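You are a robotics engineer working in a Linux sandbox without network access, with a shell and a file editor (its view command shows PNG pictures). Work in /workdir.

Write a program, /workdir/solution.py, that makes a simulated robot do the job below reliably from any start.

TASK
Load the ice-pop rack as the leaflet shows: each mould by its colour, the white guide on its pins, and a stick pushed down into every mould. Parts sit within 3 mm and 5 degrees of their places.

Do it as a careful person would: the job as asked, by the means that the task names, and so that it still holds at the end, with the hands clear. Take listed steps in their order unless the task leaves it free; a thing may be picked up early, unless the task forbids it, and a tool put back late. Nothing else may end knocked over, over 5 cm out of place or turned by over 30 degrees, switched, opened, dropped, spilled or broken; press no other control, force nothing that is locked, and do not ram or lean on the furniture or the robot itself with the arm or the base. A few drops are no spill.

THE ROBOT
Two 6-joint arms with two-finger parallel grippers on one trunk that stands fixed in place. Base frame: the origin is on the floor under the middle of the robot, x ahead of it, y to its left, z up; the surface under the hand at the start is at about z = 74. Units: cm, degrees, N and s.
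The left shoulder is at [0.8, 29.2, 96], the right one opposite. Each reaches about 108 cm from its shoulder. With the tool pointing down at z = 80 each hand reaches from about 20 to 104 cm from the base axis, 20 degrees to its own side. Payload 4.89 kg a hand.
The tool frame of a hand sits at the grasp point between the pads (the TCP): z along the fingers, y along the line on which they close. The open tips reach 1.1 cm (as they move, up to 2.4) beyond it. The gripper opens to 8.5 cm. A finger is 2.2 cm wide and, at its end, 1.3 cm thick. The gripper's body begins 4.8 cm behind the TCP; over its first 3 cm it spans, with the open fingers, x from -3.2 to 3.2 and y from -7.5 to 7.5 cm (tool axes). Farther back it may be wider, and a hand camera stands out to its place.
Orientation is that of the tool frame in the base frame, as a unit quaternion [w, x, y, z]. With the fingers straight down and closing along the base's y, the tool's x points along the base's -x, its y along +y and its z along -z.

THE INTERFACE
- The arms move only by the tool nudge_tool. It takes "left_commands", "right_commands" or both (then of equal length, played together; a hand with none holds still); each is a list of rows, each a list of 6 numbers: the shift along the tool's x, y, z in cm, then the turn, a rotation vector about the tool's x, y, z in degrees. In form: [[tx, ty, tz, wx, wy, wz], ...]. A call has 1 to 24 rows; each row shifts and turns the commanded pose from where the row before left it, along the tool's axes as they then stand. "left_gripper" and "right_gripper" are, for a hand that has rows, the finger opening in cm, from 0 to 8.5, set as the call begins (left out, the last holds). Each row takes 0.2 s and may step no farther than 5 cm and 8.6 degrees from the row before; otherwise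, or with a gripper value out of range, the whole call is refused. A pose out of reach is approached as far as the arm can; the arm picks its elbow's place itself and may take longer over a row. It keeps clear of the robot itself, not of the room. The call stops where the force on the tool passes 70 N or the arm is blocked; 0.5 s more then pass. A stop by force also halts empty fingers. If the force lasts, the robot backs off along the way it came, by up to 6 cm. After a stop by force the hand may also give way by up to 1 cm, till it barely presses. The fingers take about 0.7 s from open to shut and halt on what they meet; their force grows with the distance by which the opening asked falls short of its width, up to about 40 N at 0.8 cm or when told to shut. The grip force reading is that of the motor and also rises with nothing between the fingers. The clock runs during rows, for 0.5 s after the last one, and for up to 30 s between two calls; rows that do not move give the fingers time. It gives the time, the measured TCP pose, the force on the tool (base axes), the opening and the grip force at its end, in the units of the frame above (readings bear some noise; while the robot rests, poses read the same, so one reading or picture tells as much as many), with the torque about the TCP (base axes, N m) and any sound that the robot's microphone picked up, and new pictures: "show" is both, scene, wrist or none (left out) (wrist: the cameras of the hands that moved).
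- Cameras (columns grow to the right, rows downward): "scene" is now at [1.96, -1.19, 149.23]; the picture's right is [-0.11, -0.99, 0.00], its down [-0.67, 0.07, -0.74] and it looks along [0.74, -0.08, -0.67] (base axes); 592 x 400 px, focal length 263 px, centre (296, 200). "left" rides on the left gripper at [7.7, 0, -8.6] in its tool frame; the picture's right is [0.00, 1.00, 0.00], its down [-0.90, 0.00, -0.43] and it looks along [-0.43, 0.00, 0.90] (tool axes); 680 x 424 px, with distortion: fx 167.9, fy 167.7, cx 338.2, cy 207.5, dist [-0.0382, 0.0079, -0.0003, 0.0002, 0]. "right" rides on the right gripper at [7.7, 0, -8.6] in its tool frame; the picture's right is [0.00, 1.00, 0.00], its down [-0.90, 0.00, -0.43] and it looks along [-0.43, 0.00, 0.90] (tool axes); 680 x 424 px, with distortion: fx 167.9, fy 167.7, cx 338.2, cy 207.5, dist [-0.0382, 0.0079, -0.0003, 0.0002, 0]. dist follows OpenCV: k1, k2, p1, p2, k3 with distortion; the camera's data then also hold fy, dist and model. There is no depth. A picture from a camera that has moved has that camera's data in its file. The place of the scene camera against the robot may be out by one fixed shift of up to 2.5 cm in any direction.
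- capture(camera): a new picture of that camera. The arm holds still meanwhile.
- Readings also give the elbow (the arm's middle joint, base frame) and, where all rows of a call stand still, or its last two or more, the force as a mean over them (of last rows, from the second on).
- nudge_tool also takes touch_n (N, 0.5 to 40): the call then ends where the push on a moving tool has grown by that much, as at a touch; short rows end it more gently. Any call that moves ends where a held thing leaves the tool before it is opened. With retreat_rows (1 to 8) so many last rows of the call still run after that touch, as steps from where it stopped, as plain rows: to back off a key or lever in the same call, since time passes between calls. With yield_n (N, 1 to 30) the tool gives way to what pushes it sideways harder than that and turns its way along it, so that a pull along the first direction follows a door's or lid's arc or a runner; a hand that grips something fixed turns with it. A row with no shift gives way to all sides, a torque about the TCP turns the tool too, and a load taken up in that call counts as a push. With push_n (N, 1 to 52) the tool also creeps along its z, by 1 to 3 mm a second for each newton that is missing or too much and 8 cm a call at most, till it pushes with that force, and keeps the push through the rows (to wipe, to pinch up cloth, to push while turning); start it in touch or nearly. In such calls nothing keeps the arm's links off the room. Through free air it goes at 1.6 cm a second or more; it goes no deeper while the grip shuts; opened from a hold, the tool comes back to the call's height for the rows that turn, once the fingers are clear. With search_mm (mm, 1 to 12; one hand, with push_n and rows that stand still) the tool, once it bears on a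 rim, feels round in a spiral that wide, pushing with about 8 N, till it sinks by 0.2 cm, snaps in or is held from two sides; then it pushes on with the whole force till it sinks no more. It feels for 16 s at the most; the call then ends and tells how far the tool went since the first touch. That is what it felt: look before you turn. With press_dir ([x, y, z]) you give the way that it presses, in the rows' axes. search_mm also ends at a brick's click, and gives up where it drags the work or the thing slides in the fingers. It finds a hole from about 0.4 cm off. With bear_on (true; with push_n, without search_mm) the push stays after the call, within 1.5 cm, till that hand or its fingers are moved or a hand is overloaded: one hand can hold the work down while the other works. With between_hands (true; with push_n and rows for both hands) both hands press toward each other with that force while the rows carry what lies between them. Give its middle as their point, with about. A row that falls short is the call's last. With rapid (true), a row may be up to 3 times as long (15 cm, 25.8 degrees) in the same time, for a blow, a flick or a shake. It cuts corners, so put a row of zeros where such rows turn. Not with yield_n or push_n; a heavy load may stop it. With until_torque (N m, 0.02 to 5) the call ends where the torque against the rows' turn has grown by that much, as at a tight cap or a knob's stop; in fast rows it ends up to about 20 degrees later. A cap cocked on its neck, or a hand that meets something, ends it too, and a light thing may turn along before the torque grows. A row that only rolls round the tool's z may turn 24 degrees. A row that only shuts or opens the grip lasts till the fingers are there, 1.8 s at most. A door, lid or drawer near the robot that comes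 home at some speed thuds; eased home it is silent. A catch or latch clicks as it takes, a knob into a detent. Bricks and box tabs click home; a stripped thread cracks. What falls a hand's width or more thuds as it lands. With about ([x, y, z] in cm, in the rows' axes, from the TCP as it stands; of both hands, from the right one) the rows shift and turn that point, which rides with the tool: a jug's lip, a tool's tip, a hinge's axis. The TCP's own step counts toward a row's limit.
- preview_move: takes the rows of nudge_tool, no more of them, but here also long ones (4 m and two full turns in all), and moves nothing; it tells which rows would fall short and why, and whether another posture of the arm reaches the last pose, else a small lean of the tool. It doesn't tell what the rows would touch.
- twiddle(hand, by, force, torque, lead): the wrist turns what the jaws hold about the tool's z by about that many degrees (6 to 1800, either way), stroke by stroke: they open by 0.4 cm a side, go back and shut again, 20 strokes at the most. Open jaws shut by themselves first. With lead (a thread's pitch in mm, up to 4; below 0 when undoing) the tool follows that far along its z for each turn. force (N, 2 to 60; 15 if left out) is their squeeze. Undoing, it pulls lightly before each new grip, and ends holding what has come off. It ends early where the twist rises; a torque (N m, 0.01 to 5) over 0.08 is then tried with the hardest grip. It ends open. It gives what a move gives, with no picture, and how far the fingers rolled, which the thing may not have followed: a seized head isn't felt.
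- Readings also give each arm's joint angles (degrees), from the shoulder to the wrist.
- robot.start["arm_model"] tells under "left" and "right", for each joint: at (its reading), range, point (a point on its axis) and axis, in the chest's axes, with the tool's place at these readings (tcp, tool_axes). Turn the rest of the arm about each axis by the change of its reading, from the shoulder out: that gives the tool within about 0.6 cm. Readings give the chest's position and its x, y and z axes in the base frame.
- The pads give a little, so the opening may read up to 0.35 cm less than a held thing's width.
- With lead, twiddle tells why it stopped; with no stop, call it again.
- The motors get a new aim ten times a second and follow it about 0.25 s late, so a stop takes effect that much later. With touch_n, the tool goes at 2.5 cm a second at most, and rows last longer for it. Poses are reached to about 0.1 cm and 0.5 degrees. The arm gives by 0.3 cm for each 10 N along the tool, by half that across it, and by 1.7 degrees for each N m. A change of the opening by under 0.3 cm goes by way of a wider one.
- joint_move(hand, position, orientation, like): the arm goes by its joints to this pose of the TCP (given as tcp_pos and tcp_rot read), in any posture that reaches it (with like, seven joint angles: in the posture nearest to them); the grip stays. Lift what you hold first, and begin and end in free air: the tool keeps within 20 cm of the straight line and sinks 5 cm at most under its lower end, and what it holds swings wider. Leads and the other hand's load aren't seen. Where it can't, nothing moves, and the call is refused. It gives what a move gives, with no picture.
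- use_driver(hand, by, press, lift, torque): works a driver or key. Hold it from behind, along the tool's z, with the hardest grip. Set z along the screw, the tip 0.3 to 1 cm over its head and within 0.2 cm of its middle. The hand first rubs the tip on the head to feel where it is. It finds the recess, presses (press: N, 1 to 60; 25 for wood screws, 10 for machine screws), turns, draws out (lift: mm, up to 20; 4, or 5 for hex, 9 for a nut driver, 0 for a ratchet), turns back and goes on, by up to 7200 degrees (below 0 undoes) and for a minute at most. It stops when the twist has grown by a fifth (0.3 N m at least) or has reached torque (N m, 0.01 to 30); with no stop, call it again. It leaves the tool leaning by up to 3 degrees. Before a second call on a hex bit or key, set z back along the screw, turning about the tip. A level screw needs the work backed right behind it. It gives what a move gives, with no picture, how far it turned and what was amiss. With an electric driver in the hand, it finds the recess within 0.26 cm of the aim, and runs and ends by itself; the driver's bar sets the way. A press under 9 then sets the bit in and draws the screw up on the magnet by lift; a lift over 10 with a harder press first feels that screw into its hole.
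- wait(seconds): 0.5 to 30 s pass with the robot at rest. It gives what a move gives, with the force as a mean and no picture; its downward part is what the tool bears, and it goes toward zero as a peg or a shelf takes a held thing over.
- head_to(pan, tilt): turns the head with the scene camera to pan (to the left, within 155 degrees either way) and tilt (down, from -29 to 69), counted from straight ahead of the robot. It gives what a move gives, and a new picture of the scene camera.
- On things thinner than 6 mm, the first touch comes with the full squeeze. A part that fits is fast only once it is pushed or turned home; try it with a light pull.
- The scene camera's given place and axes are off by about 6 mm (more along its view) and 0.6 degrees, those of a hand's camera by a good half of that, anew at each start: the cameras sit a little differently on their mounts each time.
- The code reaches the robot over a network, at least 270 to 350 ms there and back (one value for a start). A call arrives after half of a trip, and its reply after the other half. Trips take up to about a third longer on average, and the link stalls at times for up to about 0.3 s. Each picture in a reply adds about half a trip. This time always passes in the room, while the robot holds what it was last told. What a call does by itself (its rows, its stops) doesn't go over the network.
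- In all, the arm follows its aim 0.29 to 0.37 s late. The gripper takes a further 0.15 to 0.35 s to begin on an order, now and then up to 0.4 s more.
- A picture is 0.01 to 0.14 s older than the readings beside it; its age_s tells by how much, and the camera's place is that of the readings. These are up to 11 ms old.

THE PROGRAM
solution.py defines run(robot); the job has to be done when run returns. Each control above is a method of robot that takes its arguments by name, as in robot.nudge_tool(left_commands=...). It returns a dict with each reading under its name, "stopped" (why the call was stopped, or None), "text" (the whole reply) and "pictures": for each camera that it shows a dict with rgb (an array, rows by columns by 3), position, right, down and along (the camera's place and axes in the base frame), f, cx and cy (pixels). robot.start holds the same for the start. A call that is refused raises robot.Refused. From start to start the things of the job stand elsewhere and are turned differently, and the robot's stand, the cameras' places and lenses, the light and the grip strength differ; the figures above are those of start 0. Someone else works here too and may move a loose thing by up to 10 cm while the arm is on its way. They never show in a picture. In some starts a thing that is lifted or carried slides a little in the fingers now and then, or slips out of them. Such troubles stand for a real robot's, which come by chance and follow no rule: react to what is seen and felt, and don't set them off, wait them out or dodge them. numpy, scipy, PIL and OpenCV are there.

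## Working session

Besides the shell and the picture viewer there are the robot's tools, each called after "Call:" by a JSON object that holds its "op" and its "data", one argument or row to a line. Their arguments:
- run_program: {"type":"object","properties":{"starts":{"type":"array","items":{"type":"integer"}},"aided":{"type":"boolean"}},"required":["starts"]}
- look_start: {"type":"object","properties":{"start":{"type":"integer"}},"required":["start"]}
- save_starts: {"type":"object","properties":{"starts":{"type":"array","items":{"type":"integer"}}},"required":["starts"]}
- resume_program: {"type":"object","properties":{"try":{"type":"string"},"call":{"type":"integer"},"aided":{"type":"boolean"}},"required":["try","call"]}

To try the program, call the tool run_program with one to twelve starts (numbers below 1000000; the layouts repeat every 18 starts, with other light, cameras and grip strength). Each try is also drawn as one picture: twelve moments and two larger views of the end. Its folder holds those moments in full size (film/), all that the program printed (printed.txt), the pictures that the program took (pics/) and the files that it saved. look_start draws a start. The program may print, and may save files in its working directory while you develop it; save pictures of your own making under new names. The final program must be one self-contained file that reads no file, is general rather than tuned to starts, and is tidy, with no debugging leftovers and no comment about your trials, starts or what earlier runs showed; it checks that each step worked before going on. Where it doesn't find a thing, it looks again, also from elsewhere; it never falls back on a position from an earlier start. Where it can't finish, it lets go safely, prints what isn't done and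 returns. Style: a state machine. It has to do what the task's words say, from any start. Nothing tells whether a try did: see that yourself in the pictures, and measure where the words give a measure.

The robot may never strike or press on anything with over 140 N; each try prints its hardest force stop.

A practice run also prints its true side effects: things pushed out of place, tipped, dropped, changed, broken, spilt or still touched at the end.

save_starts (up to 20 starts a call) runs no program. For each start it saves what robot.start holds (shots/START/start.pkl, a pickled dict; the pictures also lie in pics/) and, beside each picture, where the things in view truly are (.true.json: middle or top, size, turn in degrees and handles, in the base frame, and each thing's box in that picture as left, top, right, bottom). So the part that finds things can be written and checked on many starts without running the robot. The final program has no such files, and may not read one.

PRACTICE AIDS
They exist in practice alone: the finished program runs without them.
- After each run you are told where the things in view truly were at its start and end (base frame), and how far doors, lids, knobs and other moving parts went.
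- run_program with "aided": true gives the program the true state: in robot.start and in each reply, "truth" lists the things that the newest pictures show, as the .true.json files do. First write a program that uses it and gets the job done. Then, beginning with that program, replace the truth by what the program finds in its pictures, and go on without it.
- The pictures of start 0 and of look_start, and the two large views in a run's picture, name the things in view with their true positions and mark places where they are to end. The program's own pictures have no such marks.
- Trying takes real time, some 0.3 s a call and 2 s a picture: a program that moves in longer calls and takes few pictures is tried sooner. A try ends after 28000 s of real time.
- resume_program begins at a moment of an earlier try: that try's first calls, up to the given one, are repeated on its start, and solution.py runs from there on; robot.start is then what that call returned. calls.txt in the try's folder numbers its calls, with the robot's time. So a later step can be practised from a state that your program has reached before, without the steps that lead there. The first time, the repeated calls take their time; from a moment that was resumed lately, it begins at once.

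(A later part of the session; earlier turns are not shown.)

View /tmp/a.png

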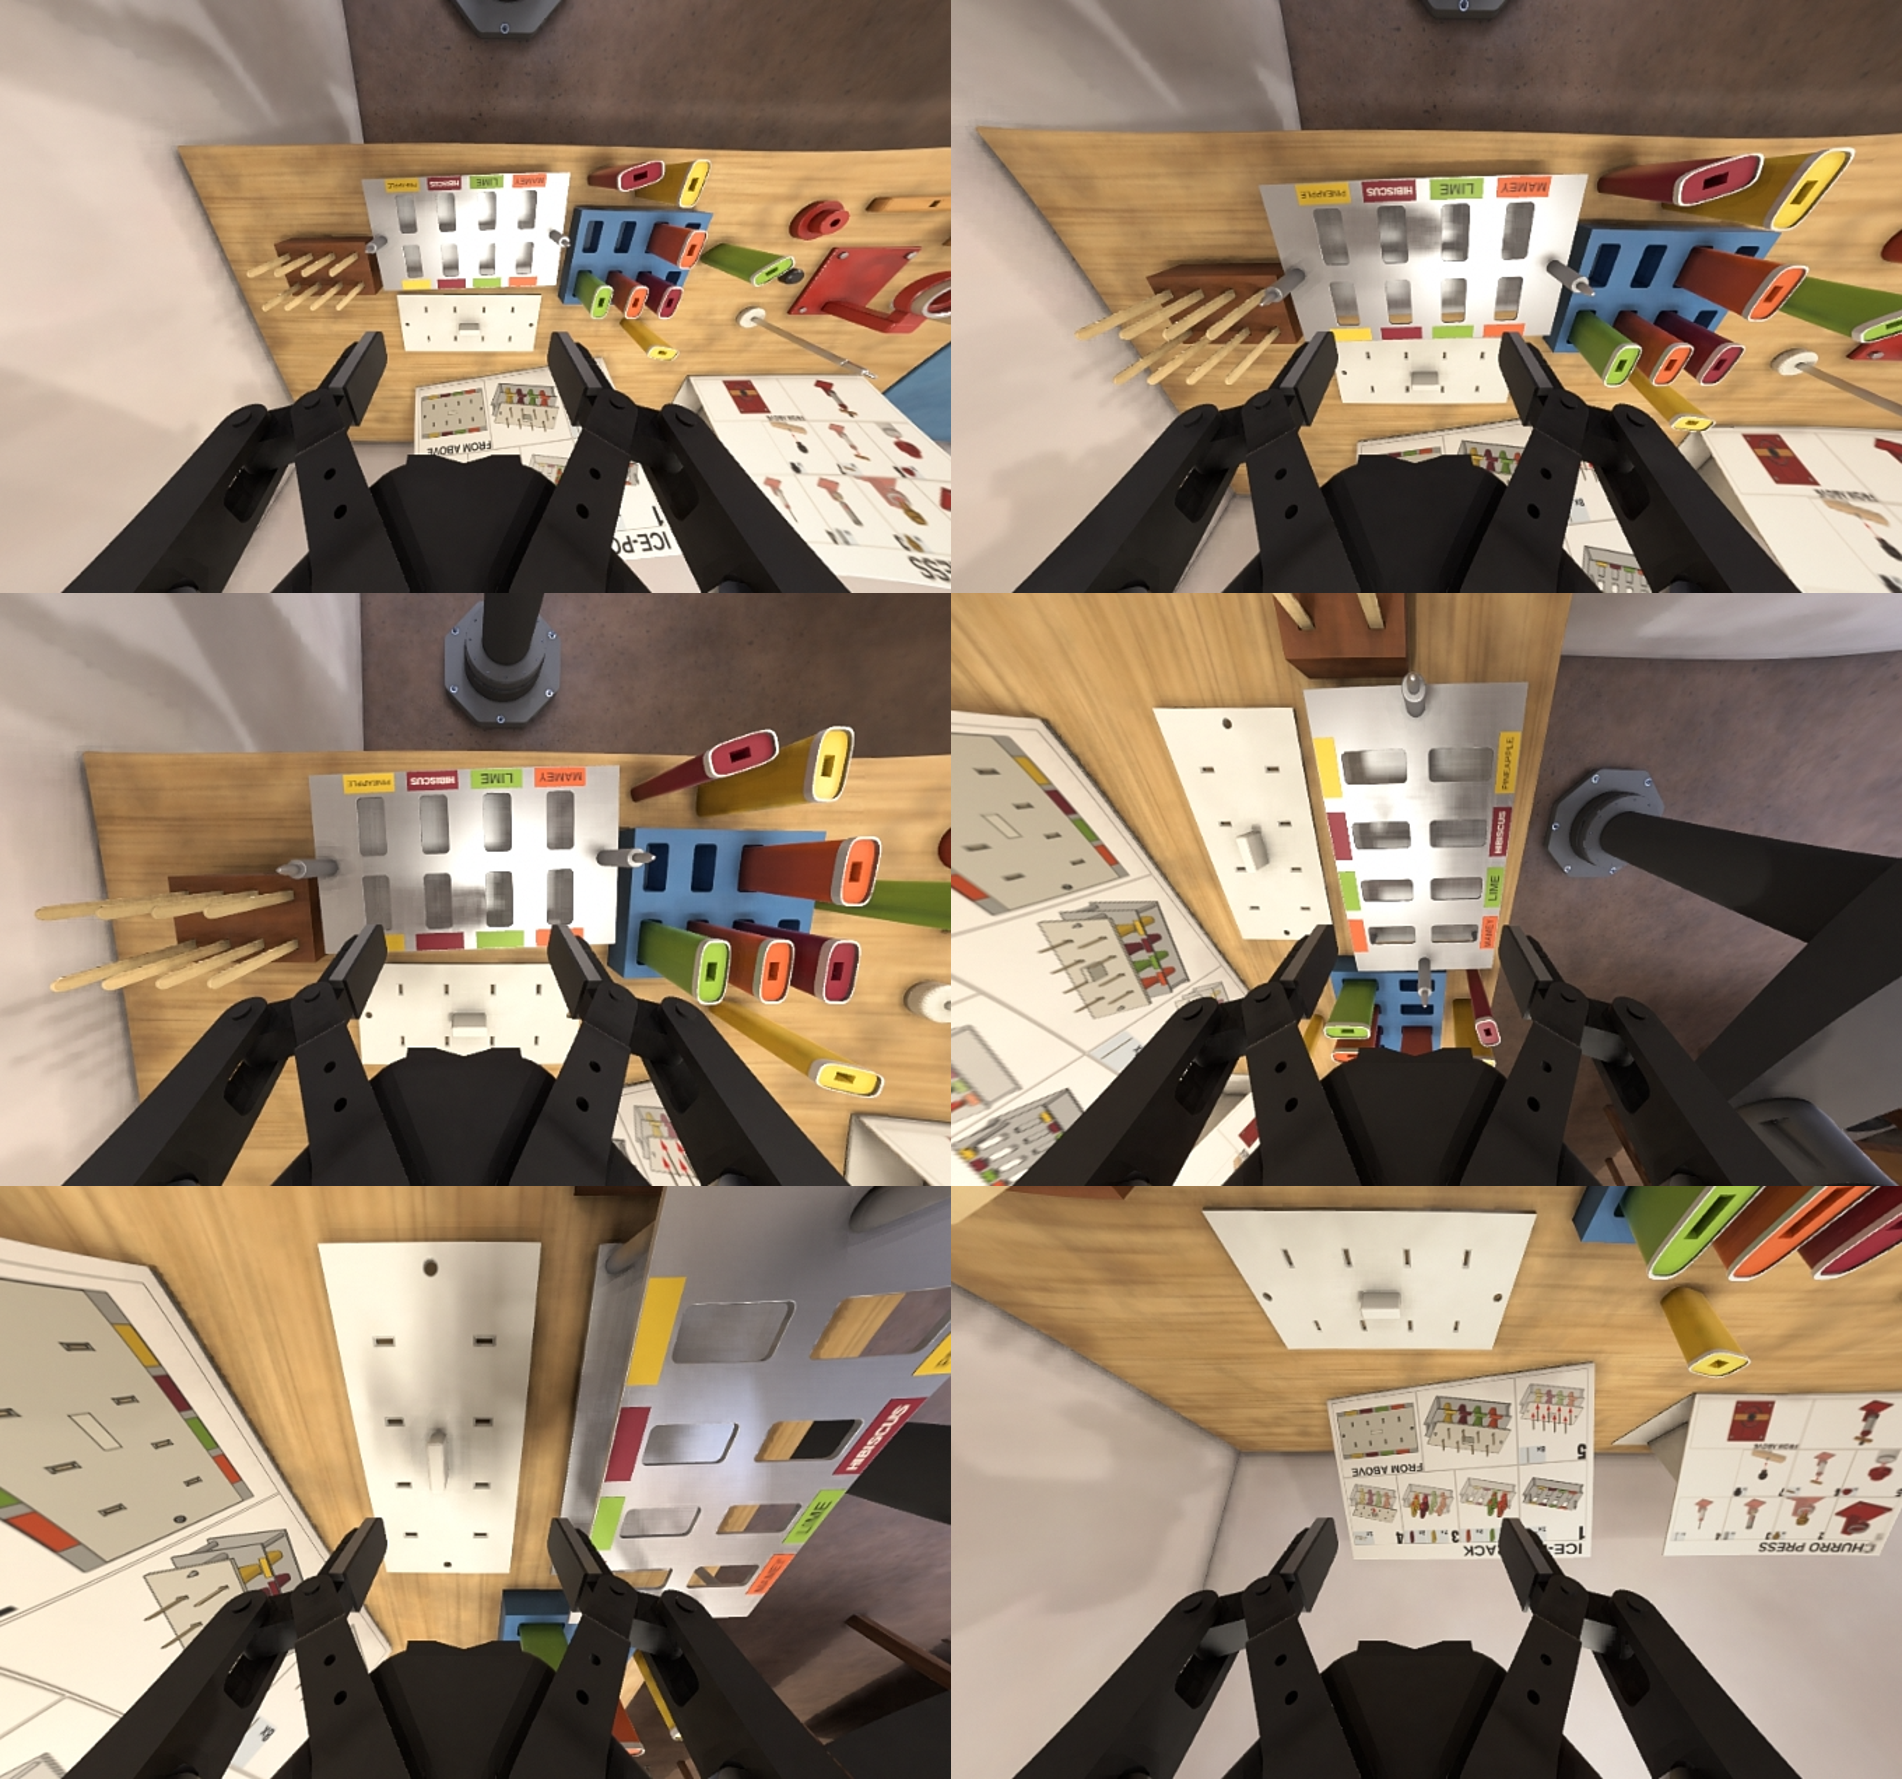

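View /tmp/b.png

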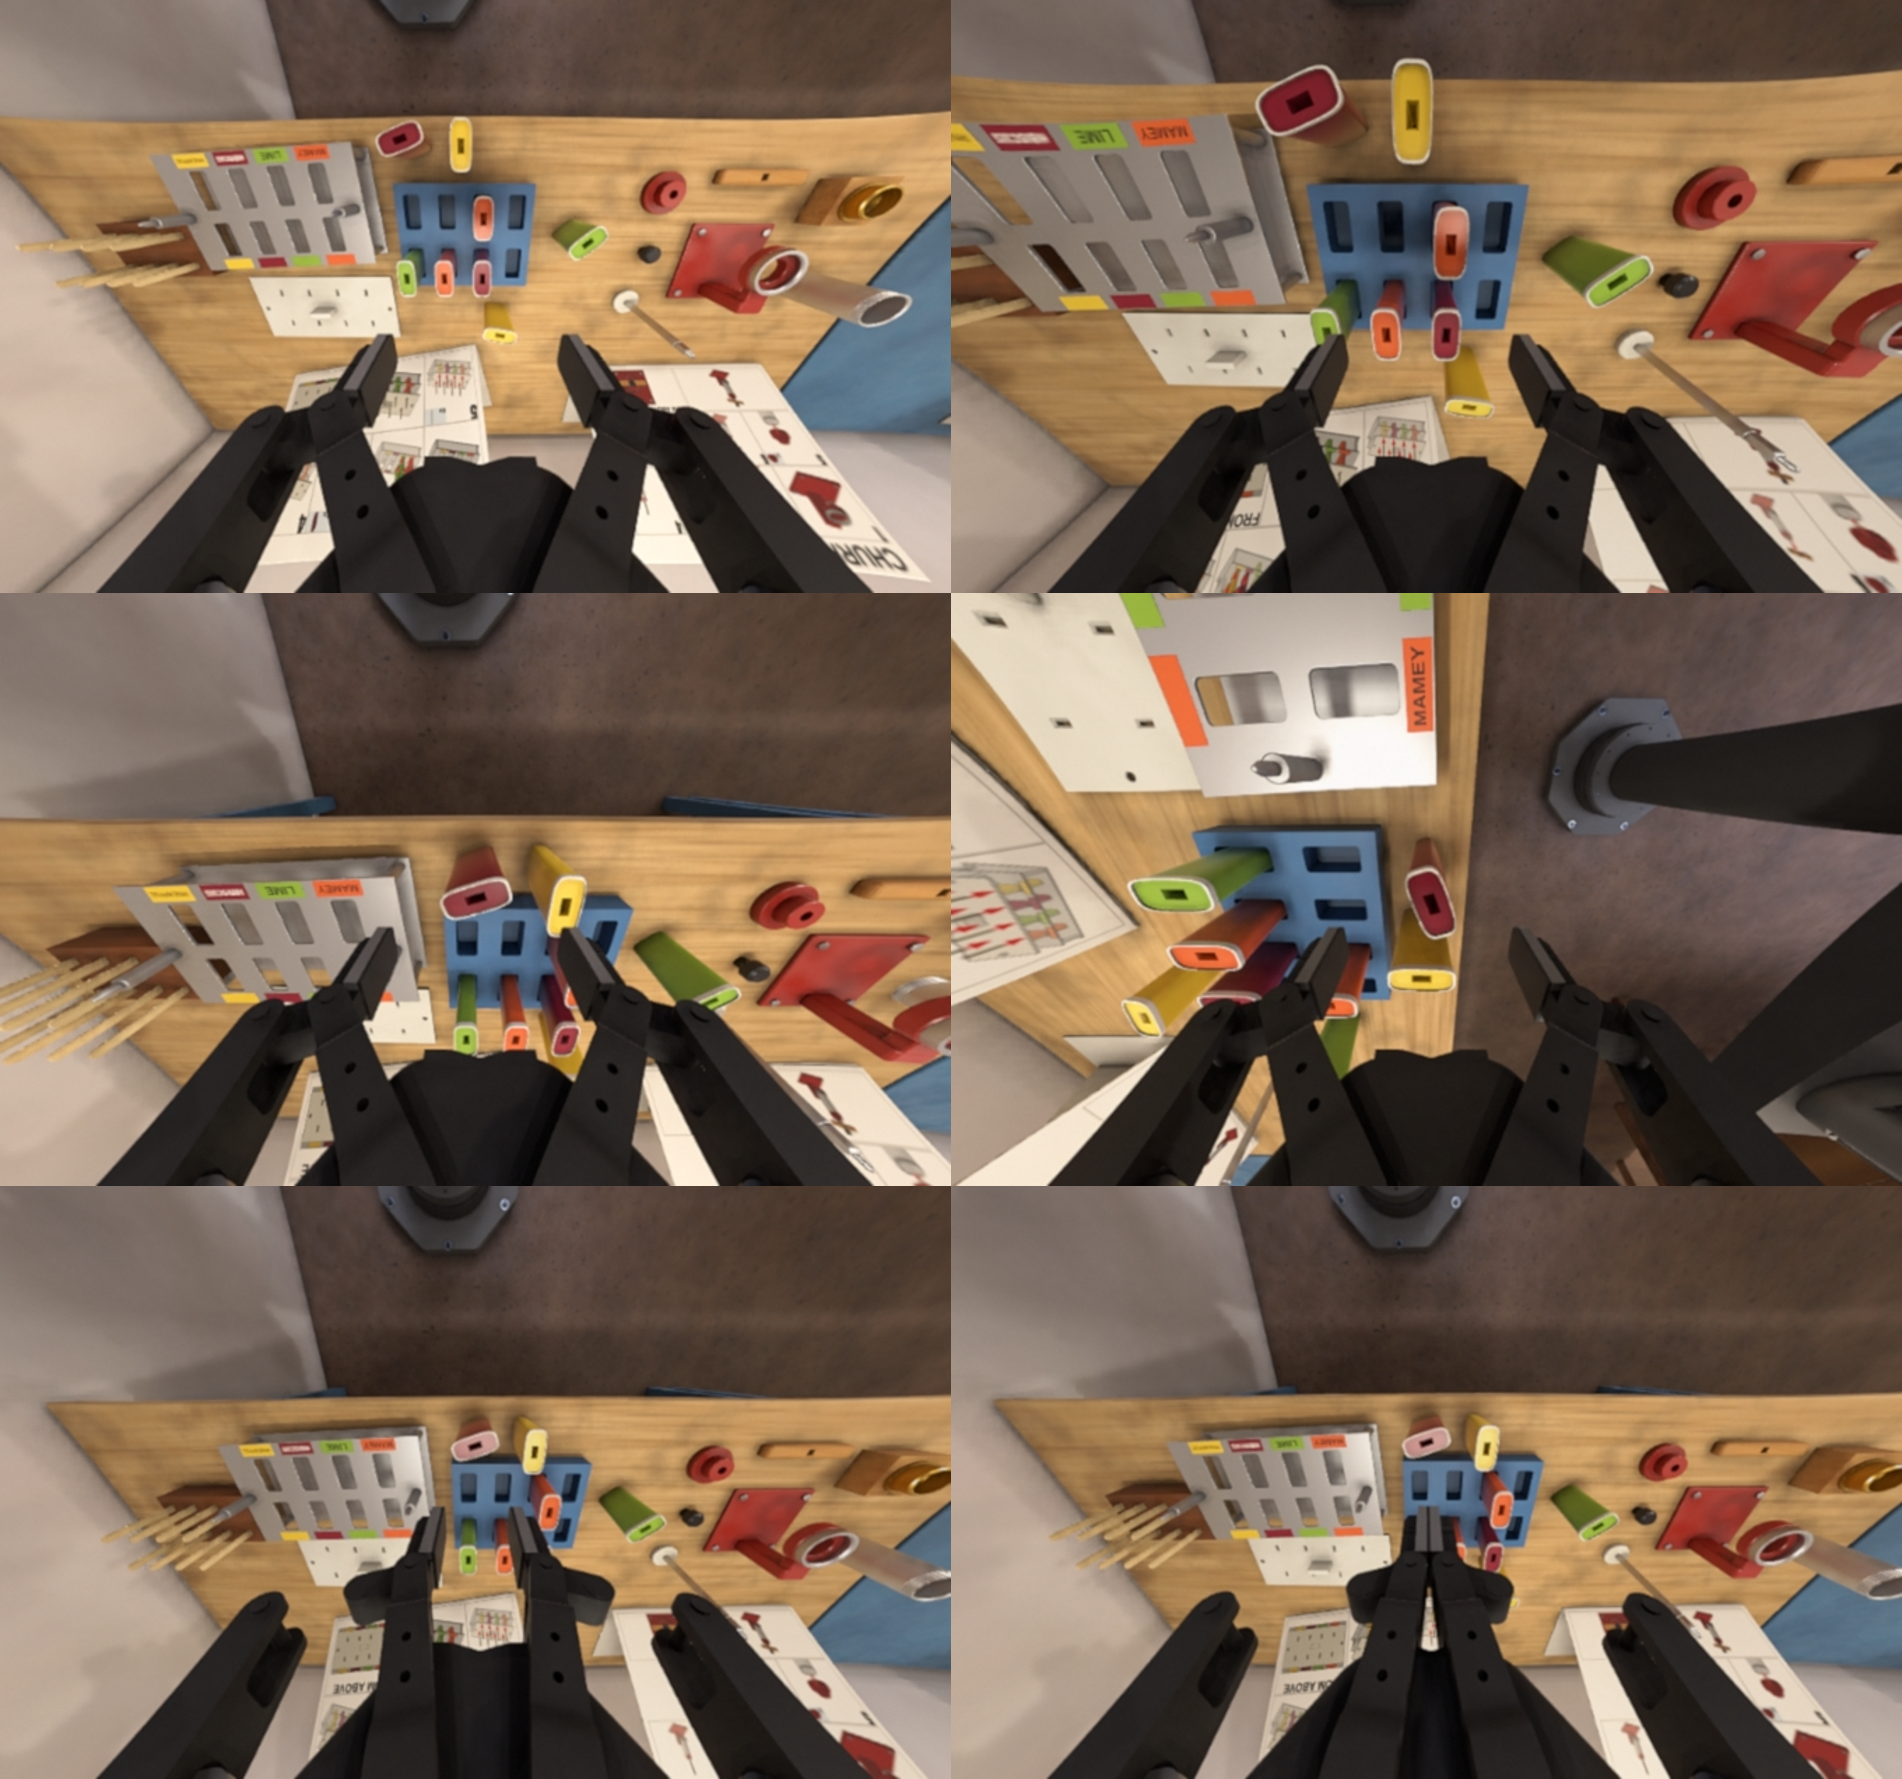

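```bash
cd /workdir; cat > dev.py <<'E'
import numpy as np, cv2, pickle
from scipy.spatial.transform import Rotation as Rot
from scipy.optimize import least_squares
from scipy import ndimage as ndi
from PIL import Image
def rz(a): 
    c,s=np.cos(np.radians(a)),np.sin(np.radians(a)); return np.array([[c,-s,0],[s,c,0],[0,0,1]])
class V:
    def __init__(s,p,cam):
        s.cam=cam; s.rgb=p['rgb']; s.img=p['rgb'].astype(np.float32); s.p0=np.array(p['position']); R=np.array([p['right'],p['down'],p['along']]).T
        u,_,vt=np.linalg.svd(R); s.R0=u@vt
        s.f=np.array([p['f'],p.get('fy',p['f'])]); s.c=np.array([p['cx'],p['cy']]); s.d=np.array(p.get('dist',np.zeros(5)))
    def pose(s,cal): return s.p0+s.R0@cal[:3], s.R0@Rot.from_rotvec(cal[3:6],degrees=True).as_matrix()
    def proj(s,P,cal=np.zeros(6)):
        p,R=s.pose(cal); X=(P-p)@R; x=X[...,0]/X[...,2]; y=X[...,1]/X[...,2]; r=x*x+y*y; k1,k2,p1,p2,k3=s.d
        g=1+r*(k1+r*(k2+r*k3))
        uv=np.stack([x*g+2*p1*x*y+p2*(r+2*x*x),y*g+p1*(r+2*y*y)+2*p2*x*y],-1)*s.f+s.c
        if len(cal)>6: uv=(uv-s.c)*(1+cal[6]/100)+s.c+cal[7:9]
        return uv
    def rect(s,c,yaw,w,h,res,cal=np.zeros(6)):
        a,b=np.meshgrid(np.arange(-w/2,w/2+1e-6,res),np.arange(-h/2,h/2+1e-6,res))
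        P=np.stack([a,-b,0*a],-1)@rz(yaw).T+c
        uv=s.proj(P,cal).astype(np.float32)
        return cv2.remap(s.rgb,uv[...,0],uv[...,1],cv2.INTER_CUBIC)
def views(path):
    out=[]
    for r in pickle.load(open(path,'rb')):
        for c,p in (r.get('pictures') or {}).items():
            v=V(p,c); v.r=r; out.append(v)
    return out
def grid(im,w,h,res):
    im=im.copy()
    for x in range(-int(w/2),int(w/2)+1):
        for y in range(-int(h/2),int(h/2)+1):
            cv2.circle(im,(int(round((x+w/2)/res)),int(round((h/2-y)/res))),2 if x%5==0 and y%5==0 else 1,(0,0,255),-1)
    return im
E
cat > t1.py <<'E'
from dev import *
vs=views('runs/003_start16/log.pkl')
for i,v in enumerate(vs): print(i,v.cam,v.p0,end='; ')
R=[v for v in vs if v.cam=='right']
ims=[grid(R[i].rect(np.array([76.5,-12.2,79.5]),-88,30,18,1/30),30,18,1/30) for i in (2,5)]
ims2=[grid(R[i].rect(np.array([95,-12.,74.4]),-90,30,18,1/30),30,18,1/30) for i in (20,22)]
Image.fromarray(np.vstack([np.hstack(ims),np.hstack(ims2)])).save('/tmp/a.png')
E
python3 t1.py
```

```text
0 right [ 68.98 -11.77 113.23]; 1 right [ 68.65 -12.6  100.76]; 2 right [ 76.37 -11.93 100.73]; 3 right [ 71.9   -4.83 100.58]; 4 right [ 72.31 -19.45 100.81]; 5 right [ 76.57 -19.8  100.55]; 6 right [ 76.44 -24.11  99.68]; 7 right [ 83.34 -13.16 100.16]; 8 right [ 83.34 -13.09 100.15]; 9 right [ 83.25 -12.97 100.14]; 10 right [ 83.24 -12.79 100.14]; 11 right [ 83.16 -12.61 100.14]; 12 right [ 83.17 -12.61 100.13]; 13 right [ 83.15 -12.52 100.13]; 14 right [ 83.07 -12.4  100.16]; 15 right [ 83.07 -12.4  100.15]; 16 right [ 83.08 -12.25 100.16]; 17 right [ 83.06 -12.15 100.16]; 18 right [ 92.67 -19.68  98.79]; 19 right [ 93.12 -23.71  90.49]; 20 right [ 92.63 -18.29  90.53]; 21 right [ 92.49 -18.61  92.59]; 22 right [ 78.55  -7.99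 100.57]; 23 right [86.65 -7.89 96.75]; 24 scene [  2.    -0.62 149.21]; 25 right [ 51.76 -39.62 113.32]; 26 left [ 72.83  16.64 113.6 ]; 27 left [ 72.91  15.91 100.53]; 28 left [60.    8.18 98.54]; 29 left [70.13  8.33 98.63]; 30 left [68.58  0.49 96.59]; 31 left [68.34 15.93 96.58]; 32 left [51.07  8.11 93.47]; 33 left [ 60.38   8.14 108.68]; 34 scene [  2.    -0.62 149.21]; 35 left [ 60.8    8.1  108.58]; 
```

View /tmp/a.png

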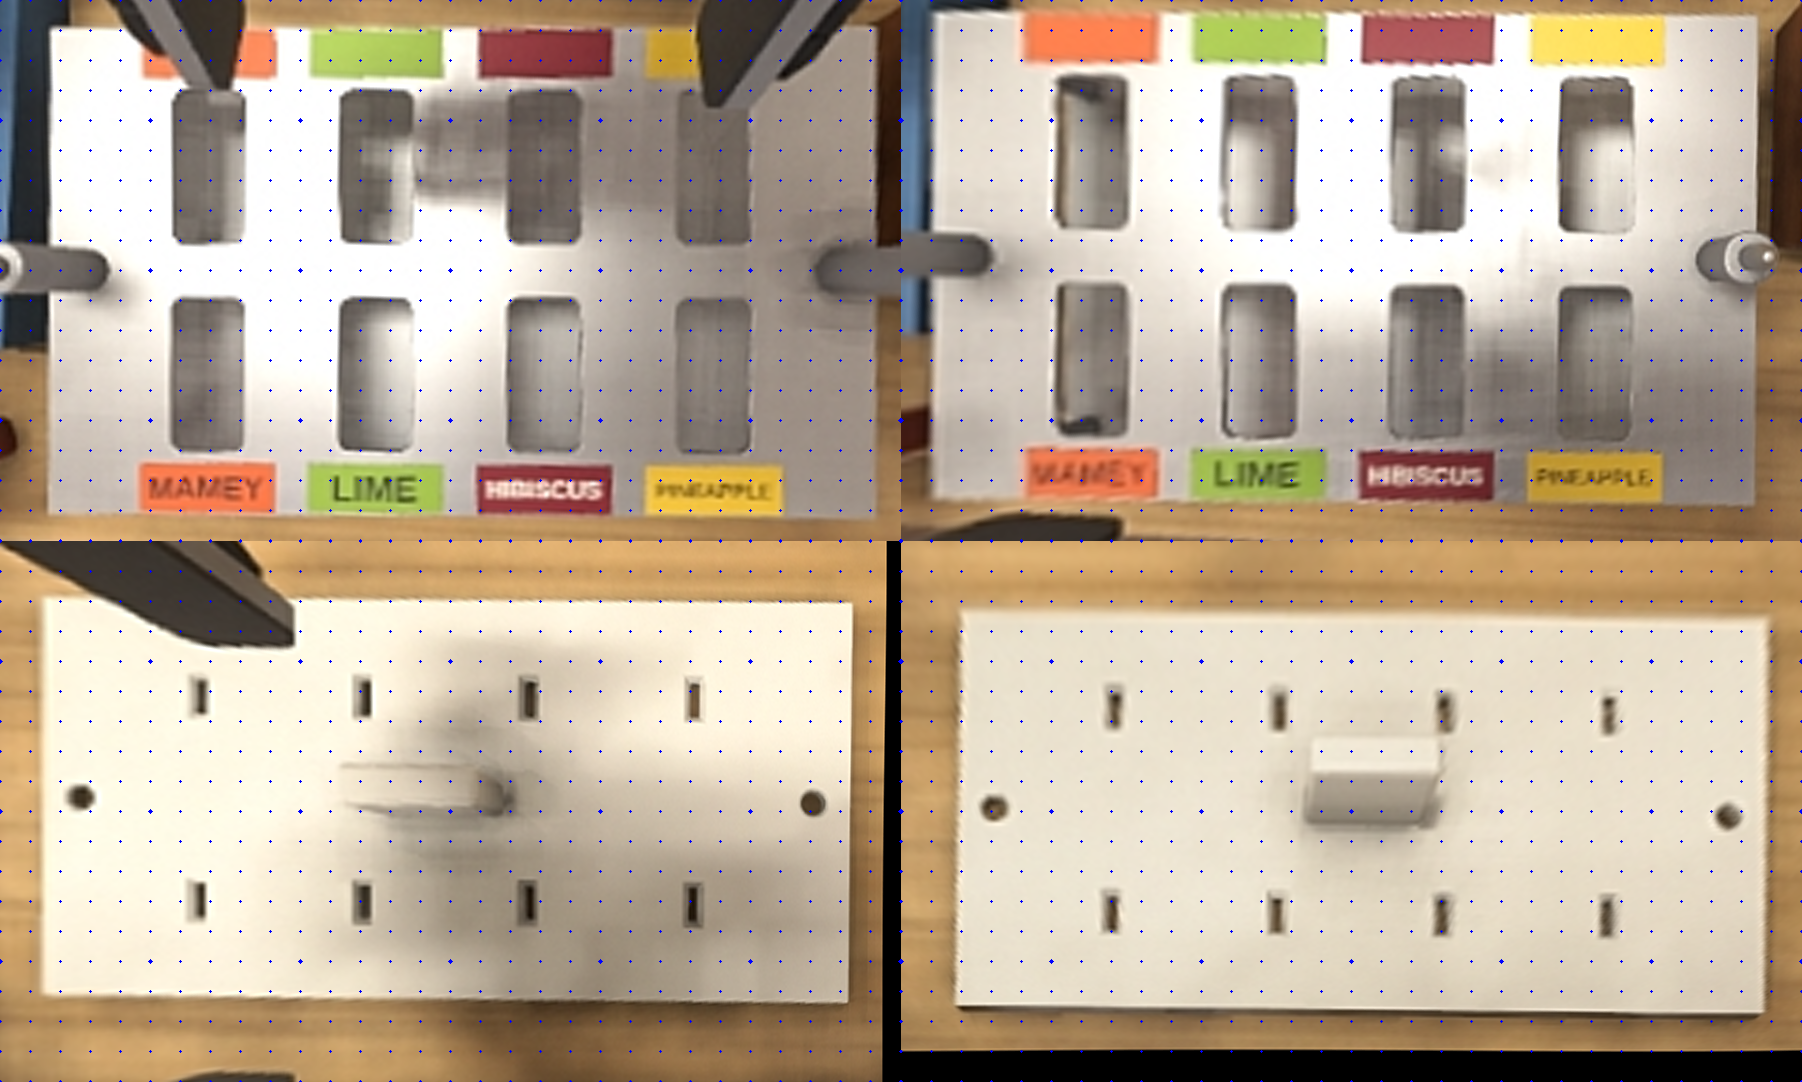

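```bash
cd /workdir; cat >> dev.py <<'E'
def rrect(cx,cy,w,h,r,z,nw,nh,nc=1,m=0.8):
    P=[];N=[]
    for s in (-1,1):
        for t in (np.linspace(-1,1,nh) if nh>1 else [0])[:nh]: P.append([cx+s*w/2,cy+t*(h/2-r)*m,z]); N.append([s,0,0])
        for t in (np.linspace(-1,1,nw) if nw>1 else [0])[:nw]: P.append([cx+t*(w/2-r)*m,cy+s*h/2,z]); N.append([0,s,0])
    for sx in (-1,1):
        for sy in (-1,1):
            for k in range(nc):
                a=(k+1)/(nc+1)*np.pi/2
                P.append([cx+sx*(w/2-r+r*np.cos(a)),cy+sy*(h/2-r+r*np.sin(a)),z]); N.append([sx*np.cos(a),sy*np.sin(a),0])
    return np.array(P,float),np.array(N,float)
def measure(v,P,N,cal,L,mode='any'):
    T=np.cross(N,[0,0,1.]); uv=v.proj(P,cal); t=v.proj(P+0.01*T,cal)-uv; t/=np.linalg.norm(t,axis=1)[:,None]
    n=np.c_[-t[:,1],t[:,0]]; n*=np.sign(((v.proj(P+0.01*N,cal)-uv)*n).sum(1))[:,None]
    s=np.arange(-L-1,L+1.01,0.25)
    prof=0
    for o in (-1,0,1):
        q=(uv[:,None]+n[:,None]*s[None,:,None]+o*t[:,None]).astype(np.float32)
        prof=prof+cv2.remap(v.img,q[...,0],q[...,1],cv2.INTER_CUBIC)/3
    g=ndi.gaussian_filter1d(prof,2.5,axis=1,order=1)*4
    if mode=='any': a=np.linalg.norm(g,axis=2)
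    elif mode=='up': a=g.sum(2)/1.73
    elif mode=='down': a=-g.sum(2)/1.73
    elif mode=='chroma': a=np.linalg.norm(g-g.mean(2,keepdims=True),axis=2)
    k=a[:,4:-4].argmax(1)+4; i=np.arange(len(P)); a0,a1,a2=a[i,k-1],a[i,k],a[i,k+1]
    d=s[k]+0.25*np.clip(0.5*(a0-a2)/np.minimum(a0-2*a1+a2,-1e-6),-1,1)
    ok=(a1>6)&(a1>=a0)&(a1>=a2)&(uv[:,0]>5)&(uv[:,0]<675)&(uv[:,1]>5)&(uv[:,1]<419)&(prof.max(2).min(1)>(55))|False
    return uv+n*d[:,None],n,ok
E
cat > t2.py <<'E'
from dev import *
import sys
vs=views('runs/003_start16/log.pkl')
def rack(d):
    G=[]
    px,py,hw,hh,hr,lw,ly,lh=d
    for i in (-1.5,-.5,.5,1.5):
        for j in (-.5,.5):
            G.append((*rrect(i*5.5*px,j*py,hw,hh,hr,0,2,5),'any'))
            G.append((*rrect(i*5.5*px,2*j*ly,lw,lh,0,0,5,2,0,.6),'chroma'))
    G.append((*rrect(0,0,27,16,0,0,0,12,0,.9),'any'))
    return G
def guide(d):
    W,H,hx,hd=d
    G=[(*rrect(0,0,W,H,0,0,20,10,0,.9),'chroma')]
    for s in (-1,1): G.append((*rrect(s*hx,0,hd,hd,hd/2,0,1,1,2),'up'))
    return G
def model(x):
    out=[]
    for G,p in ((rack(x[:8]),x[12:16]),(guide(x[8:12]),x[16:20])):
        for P,N,m in G: out.append((P@rz(p[3]).T+p[:3],N@rz(p[3]).T,m))
    return out
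x=np.r_[1,6.8,2.4,5,.5,4.4,7.15,1.6, 26.8,13.2,12.2,.8, 76.5,-12.2,80,-88, 95,-12,74.4,-90, np.zeros(9),np.zeros(9)]
use=[0,1,2,3,4,5,6,7,18,19,20,21,22,26,27,30,31,33]
free=np.ones(len(x),bool); free[0]=False
if len(sys.argv)<2: free[[26,27,28,35,36,37]]=False
cal=lambda x,v: x[20:29] if v.cam=='right' else x[29:38]
for L in (6,4,3,2,1.5,1.5):
    M=model(x); obs=[]
    for i in use:
        v=vs[i]; o=[measure(v,P,N,cal(x,v),L,m) for P,N,m in M]
        obs.append((v,*[np.concatenate([a[k] for a in o]) for k in range(3)]))
    def res(y,sep=False):
        z=x.copy(); z[free]=y; P=np.concatenate([a[0] for a in model(z)])
        r=[((v.proj(P[ok],cal(z,v))-q[ok])*n[ok]).sum(1) for v,q,n,ok in obs]
        return r if sep else np.concatenate(r)
    r=least_squares(res,x[free],loss='cauchy',f_scale=L/5); x[free]=r.x
np.set_printoptions(precision=3,suppress=True,linewidth=150)
print(x[:8],x[8:12],x[12:16],x[16:20],x[20:29],x[29:],sep='\n')
print([(i,len(a),round(float(np.median(abs(a))),2)) for i,a in zip(use,res(r.x,True))])
np.save('/tmp/x.npy',x)
E
python3 t2.py 1; python3 t2.py
```

```text
[1.    6.794 2.423 5.069 0.478 4.39  7.094 1.573]
[26.836 13.389 12.18   0.776]
[ 76.461 -12.087  79.928 -87.823]
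[ 94.934 -11.914  74.471 -90.01 ]
[ 0.17  -0.165 -0.062 -0.278  0.471 -0.273  0.224 -0.694 -0.227]
[-0.215 -0.153  0.06   0.381 -0.344  0.035 -0.267 -1.165 -0.493]
[(0, 341, 0.13), (1, 318, 0.15), (2, 293, 0.14), (3, 265, 0.16), (4, 274, 0.17), (5, 356, 0.14), (6, 316, 0.13), (7, 313, 0.16), (18, 310, 0.16), (19, 216, 0.29), (20, 251, 0.4), (21, 272, 0.24), (22, 83, 0.28), (26, 357, 0.18), (27, 312, 0.24), (30, 111, 0.33), (31, 147, 0.18), (33, 319, 0.21)]
[1.    6.792 2.421 5.066 0.475 4.387 7.092 1.576]
[26.793 13.358 12.162  0.776]
[ 76.458 -12.092  79.935 -87.8  ]
[ 94.923 -11.918  74.489 -90.   ]
[ 0.221 -0.147 -0.015 -0.3    0.562 -0.3    0.     0.     0.   ]
[-0.09  -0.115 -0.042  0.332 -0.252 -0.014  0.     0.     0.   ]
[(0, 340, 0.17), (1, 317, 0.14), (2, 295, 0.13), (3, 265, 0.18), (4, 274, 0.16), (5, 356, 0.16), (6, 316, 0.14), (7, 313, 0.17), (18, 314, 0.16), (19, 216, 0.32), (20, 253, 0.41), (21, 272, 0.25), (22, 83, 0.29), (26, 357, 0.19), (27, 308, 0.32), (30, 111, 0.34), (31, 144, 0.18), (33, 319, 0.27)]
```

```bash
cd /workdir; cp solution.py explore1.py; cat > solution.py <<'E'
import numpy as np, pickle, time
from scipy.spatial.transform import Rotation as Rot
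np.set_printoptions(precision=2,suppress=True,linewidth=200)
def quat(q): return Rot.from_quat([q[1],q[2],q[3],q[0]]).as_matrix()
DOWN=np.diag([-1.,1,-1])
def ori(yaw=0,tilt=0,roll=0):
    return Rot.from_euler('z',yaw,degrees=True).as_matrix()@Rot.from_euler('y',-tilt,degrees=True).as_matrix()@Rot.from_euler('x',roll,degrees=True).as_matrix()@DOWN
class B:
    def __init__(s,robot):
        s.r=robot; s.last=robot.start; s.log=[]; s.cmd={h:s.pose(h) for h in ('left','right')}
    def pose(s,h): return np.array(s.last[h+'_tcp_pos']),quat(s.last[h+'_tcp_rot'])
    def move(s,h,p,R,show='none',step=4,z=0,**kw):
        p0,R0=s.cmd[h]; p=np.array(p,float)
        rv=Rot.from_matrix(R0.T@R).as_rotvec()
        n=int(max(1,np.ceil(np.linalg.norm(p-p0)/step),np.ceil(np.degrees(np.linalg.norm(rv))/8)))
        rows=[]
        for i in range(n):
            Ri=R0@Rot.from_rotvec(rv*i/n).as_matrix()
            rows.append(list(Ri.T@(p-p0)/n)+list(np.degrees(rv)/n))
        rows=[[float(x) for x in r] for r in rows]+[[0]*6]*z
        while rows:
            s.last=s.r.nudge_tool(**{h+'_commands':rows[:24]},show=show if len(rows)<=24 else 'none',**kw); rows=rows[24:]
        p1,R1=s.pose(h); s.cmd[h]=(p,R)
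        print(h,p,'d',p-p0,'err',p1-p,Rot.from_matrix(R1@R.T).as_rotvec(degrees=True),s.last['stopped'],s.last['time'],s.last[h+'_contact_force'])
        s.log.append(s.last)
def run(robot):
    b=B(robot); R=ori(); h='right'
    p=np.array([76,-15,100.])
    b.move(h,p,R)
    for i in range(3): b.move(h,p,R)
    print(b.last['right_tcp_rot'])
    for ax in range(3):
        for d in [.05]*4+[.1]*3+[-.1]*6+[.3,-.3,.3,1,-1]:
            p=p.copy(); p[ax]+=d; b.move(h,p,R)
    for i in range(3):
        for d in ([0,0,-8],[0,0,8],[5,0,0],[0,0,-8],[0,0,8],[-5,5,0],[0,-5,0]):
            p=p+d; b.move(h,p,R,z=i,step=[4,2,1][i])
    for a in (0.3,0.6,0.9,.6,.3,0,-.3,-.6): b.move(h,p,ori(a))
    for a in (0.3,0.6,0.9,.6,.3,0,-.3,-.6): b.move(h,p,ori(0,a))
    for o in (3,2.8,2.5,1,0.8,0,1.5):
        b.move(h,p,R,right_gripper=o); print(o,b.last['right_opening'],b.last['right_gripper_force'])
E
```

```text
(no output)
```

Call:
{"op": "run_program", "data": {
  "starts": [16]
}}

```text
start 16: the program ran to its end; ended at 135 s after 102 calls; force stops 0; side effects: none; picture: runs/004_start16/film.png
truly, at the start (base frame, cm): ice-pop rack middle [76.5, -12.2, 79.9], turned -88.0 degrees; mamey mould middle [84.9, 12.4, 79.2], turned -90.0 degrees; mamey mould middle [77.0, 17.6, 79.2], turned -90.0 degrees; lime mould middle [84.9, 7.2, 79.2], turned -90.0 degrees; lime mould middle [80.1, 31.4, 78.7], turned -139.0 degrees; hibiscus mould middle [85.0, 17.6, 79.2], turned -90.0 degrees; hibiscus mould middle [68.3, 8.2, 78.7], turned -161.0 degrees; pineapple mould middle [94.8, 20.5, 78.7], turned -12.0 degrees; pineapple mould middle [69.0, 15.0, 78.7], turned 89.0 degrees; slotted stick guide middle [95.0, -12.0, 75.7], turned -90.0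 degrees; ice-pop stick middle [79.7, -29.4, 80.4], turned -89.0 degrees; ice-pop stick middle [84.7, -29.6, 80.4], turned -89.0 degrees; ice-pop stick middle [79.8, -33.0, 80.4], turned -89.0 degrees; ice-pop stick middle [84.8, -33.2, 80.4], turned -89.0 degrees; ice-pop stick middle [79.9, -36.6, 80.4], turned -89.0 degrees; ice-pop stick middle [84.9, -36.8, 80.4], turned -89.0 degrees
truly, at the end (base frame, cm): ice-pop rack middle [76.5, -12.2, 79.9], turned -88.0 degrees; mamey mould middle [84.9, 12.4, 79.2], turned -90.0 degrees; mamey mould middle [77.0, 17.6, 79.2], turned -90.0 degrees; lime mould middle [84.9, 7.2, 79.2], turned -90.0 degrees; lime mould middle [80.1, 31.4, 78.7], turned -139.0 degrees; hibiscus mould middle [85.0, 17.6, 79.2], turned -90.0 degrees; hibiscus mould middle [68.3, 8.2, 78.7], turned -161.0 degrees; pineapple mould middle [94.8, 20.5, 78.7], turned -12.0 degrees; pineapple mould middle [69.0, 15.0, 78.7], turned 89.0 degrees; slotted stick guide middle [95.0, -12.0, 75.7], turned -90.0 degrees; ice-pop stick middle [79.7, -29.4, 80.4], turned -89.0 degrees; ice-pop stick middle [84.7, -29.6, 80.4], turned -89.0 degrees; ice-pop stick middle [79.8, -33.0, 80.4], turned -89.0 degrees; ice-pop stick middle [84.8, -33.2, 80.4], turned -89.0 degrees; ice-pop stick middle [79.9, -36.6, 80.4], turned -89.0 degrees; ice-pop stick middle [84.9, -36.8, 80.4], turned -89.0 degrees
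.3] None 107.0 [0.2, -0.3, -0.7]
right [ 76.2 -14.8 100.2] d [0. 0. 0.] err [ 0.14 -0.16  0.  ] [ 0.    0.   -0.14] None 108.1 [-0.1, 0.0, 0.4]
right [ 76.2 -14.8 100.2] d [0. 0. 0.] err [ 0.03 -0.03 -0.01] [0.   0.   0.13] None 109.2 [0.0, 0.3, -0.6]
right [ 76.2 -14.8 100.2] d [0. 0. 0.] err [ 0.03 -0.03  0.  ] [ 0.    0.   -0.14] None 110.3 [0.8, 0.3, 1.1]
right [ 76.2 -14.8 100.2] d [0. 0. 0.] err [ 0.03 -0.03  0.  ] [0.   0.   0.16] None 111.4 [0.1, -0.1, -0.4]
right [ 76.2 -14.8 100.2] d [0. 0. 0.] err [ 0.04 -0.05  0.1 ] [0. 0. 0.] None 112.5 [0.8, -0.3, -0.4]
right [ 76.2 -14.8 100.2] d [0. 0. 0.] err [ 0.03 -0.05  0.1 ] [0.  0.  0.3] None 113.6 [-0.3, -0.9, 0.6]
right [ 76.2 -14.8 100.2] d [0. 0. 0.] err [ 0.05 -0.04  0.02] [0.   0.   0.14] None 114.7 [-0.8, 0.0, 0.7]
right [ 76.2 -14.8 100.2] d [0. 0. 0.] err [ 0.05 -0.03  0.03] [0.  0.3 0. ] None 115.8 [0.7, -0.2, -0.1]
right [ 76.2 -14.8 100.2] d [0. 0. 0.] err [ 0.02 -0.03  0.02] [0.   0.14 0.  ] None 116.9 [-0.4, -0.1, 0.0]
right [ 76.2 -14.8 100.2] d [0. 0. 0.] err [ 0.13 -0.04  0.01] [ 0.   -0.13  0.  ] None 118.0 [0.0, 0.8, 0.7]
right [ 76.2 -14.8 100.2] d [0. 0. 0.] err [ 0.1  -0.04  0.02] [0.   0.14 0.  ] None 119.1 [0.1, -0.3, -0.2]
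right [ 76.2 -14.8 100.2] d [0. 0. 0.] err [ 0.1  -0.03  0.02] [ 0.   -0.16  0.  ] None 120.2 [0.0, -0.9, -0.4]
right [ 76.2 -14.8 100.2] d [0. 0. 0.] err [ 0.04 -0.02 -0.04] [0. 0. 0.] None 121.2 [-0.4, -0.4, 0.2]
right [ 76.2 -14.8 100.2] d [0. 0. 0.] err [ 0.05 -0.02 -0.02] [0.   0.16 0.  ] None 122.3 [-0.8, 0.7, 0.3]
right [ 76.2 -14.8 100.2] d [0. 0. 0.] err [ 0.06 -0.02 -0.01] [ 0.   -0.14  0.  ] None 123.4 [0.4, -0.2, -0.6]
right [ 76.2 -14.8 100.2] d [0. 0. 0.] err [ 0.08 -0.06 -0.02] [0.   0.11 0.  ] None 125.1 [-0.1, 0.4, -0.2]
3 3.02 0.1
right [ 76.2 -14.8 100.2] d [0. 0. 0.] err [ 0.08 -0.06 -0.01] [0.   0.11 0.  ] None 127.0 [-0.2, -0.6, 0.5]
2.8 2.79 0.1
right [ 76.2 -14.8 100.2] d [0. 0. 0.] err [ 0.08 -0.06 -0.02] [0.   0.11 0.  ] None 128.7 [0.4, 0.4, 0.7]
2.5 2.49 0.1
right [ 76.2 -14.8 100.2] d [0. 0. 0.] err [ 0.08 -0.06 -0.02] [0.   0.11 0.  ] None 130.2 [1.0, 0.4, 0.0]
1 0.99 0.1
right [ 76.2 -14.8 100.2] d [0. 0. 0.] err [ 0.08 -0.06 -0.01] [0.   0.11 0.  ] None 131.9 [0.2, 0.1, 0.5]
0.8 0.79 0.0
right [ 76.2 -14.8 100.2] d [0. 0. 0.] err [ 0.08 -0.06 -0.01] [0.   0.11 0.  ] None 133.4 [-0.4, -0.4, -0.6]
0 0.0 23.9
right [ 76.2 -14.8 100.2] d [0. 0. 0.] err [ 0.08 -0.05 -0.01] [0.   0.11 0.  ] None 134.9 [0.2, -0.7, -0.8]
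1.5 1.49 0.0
```

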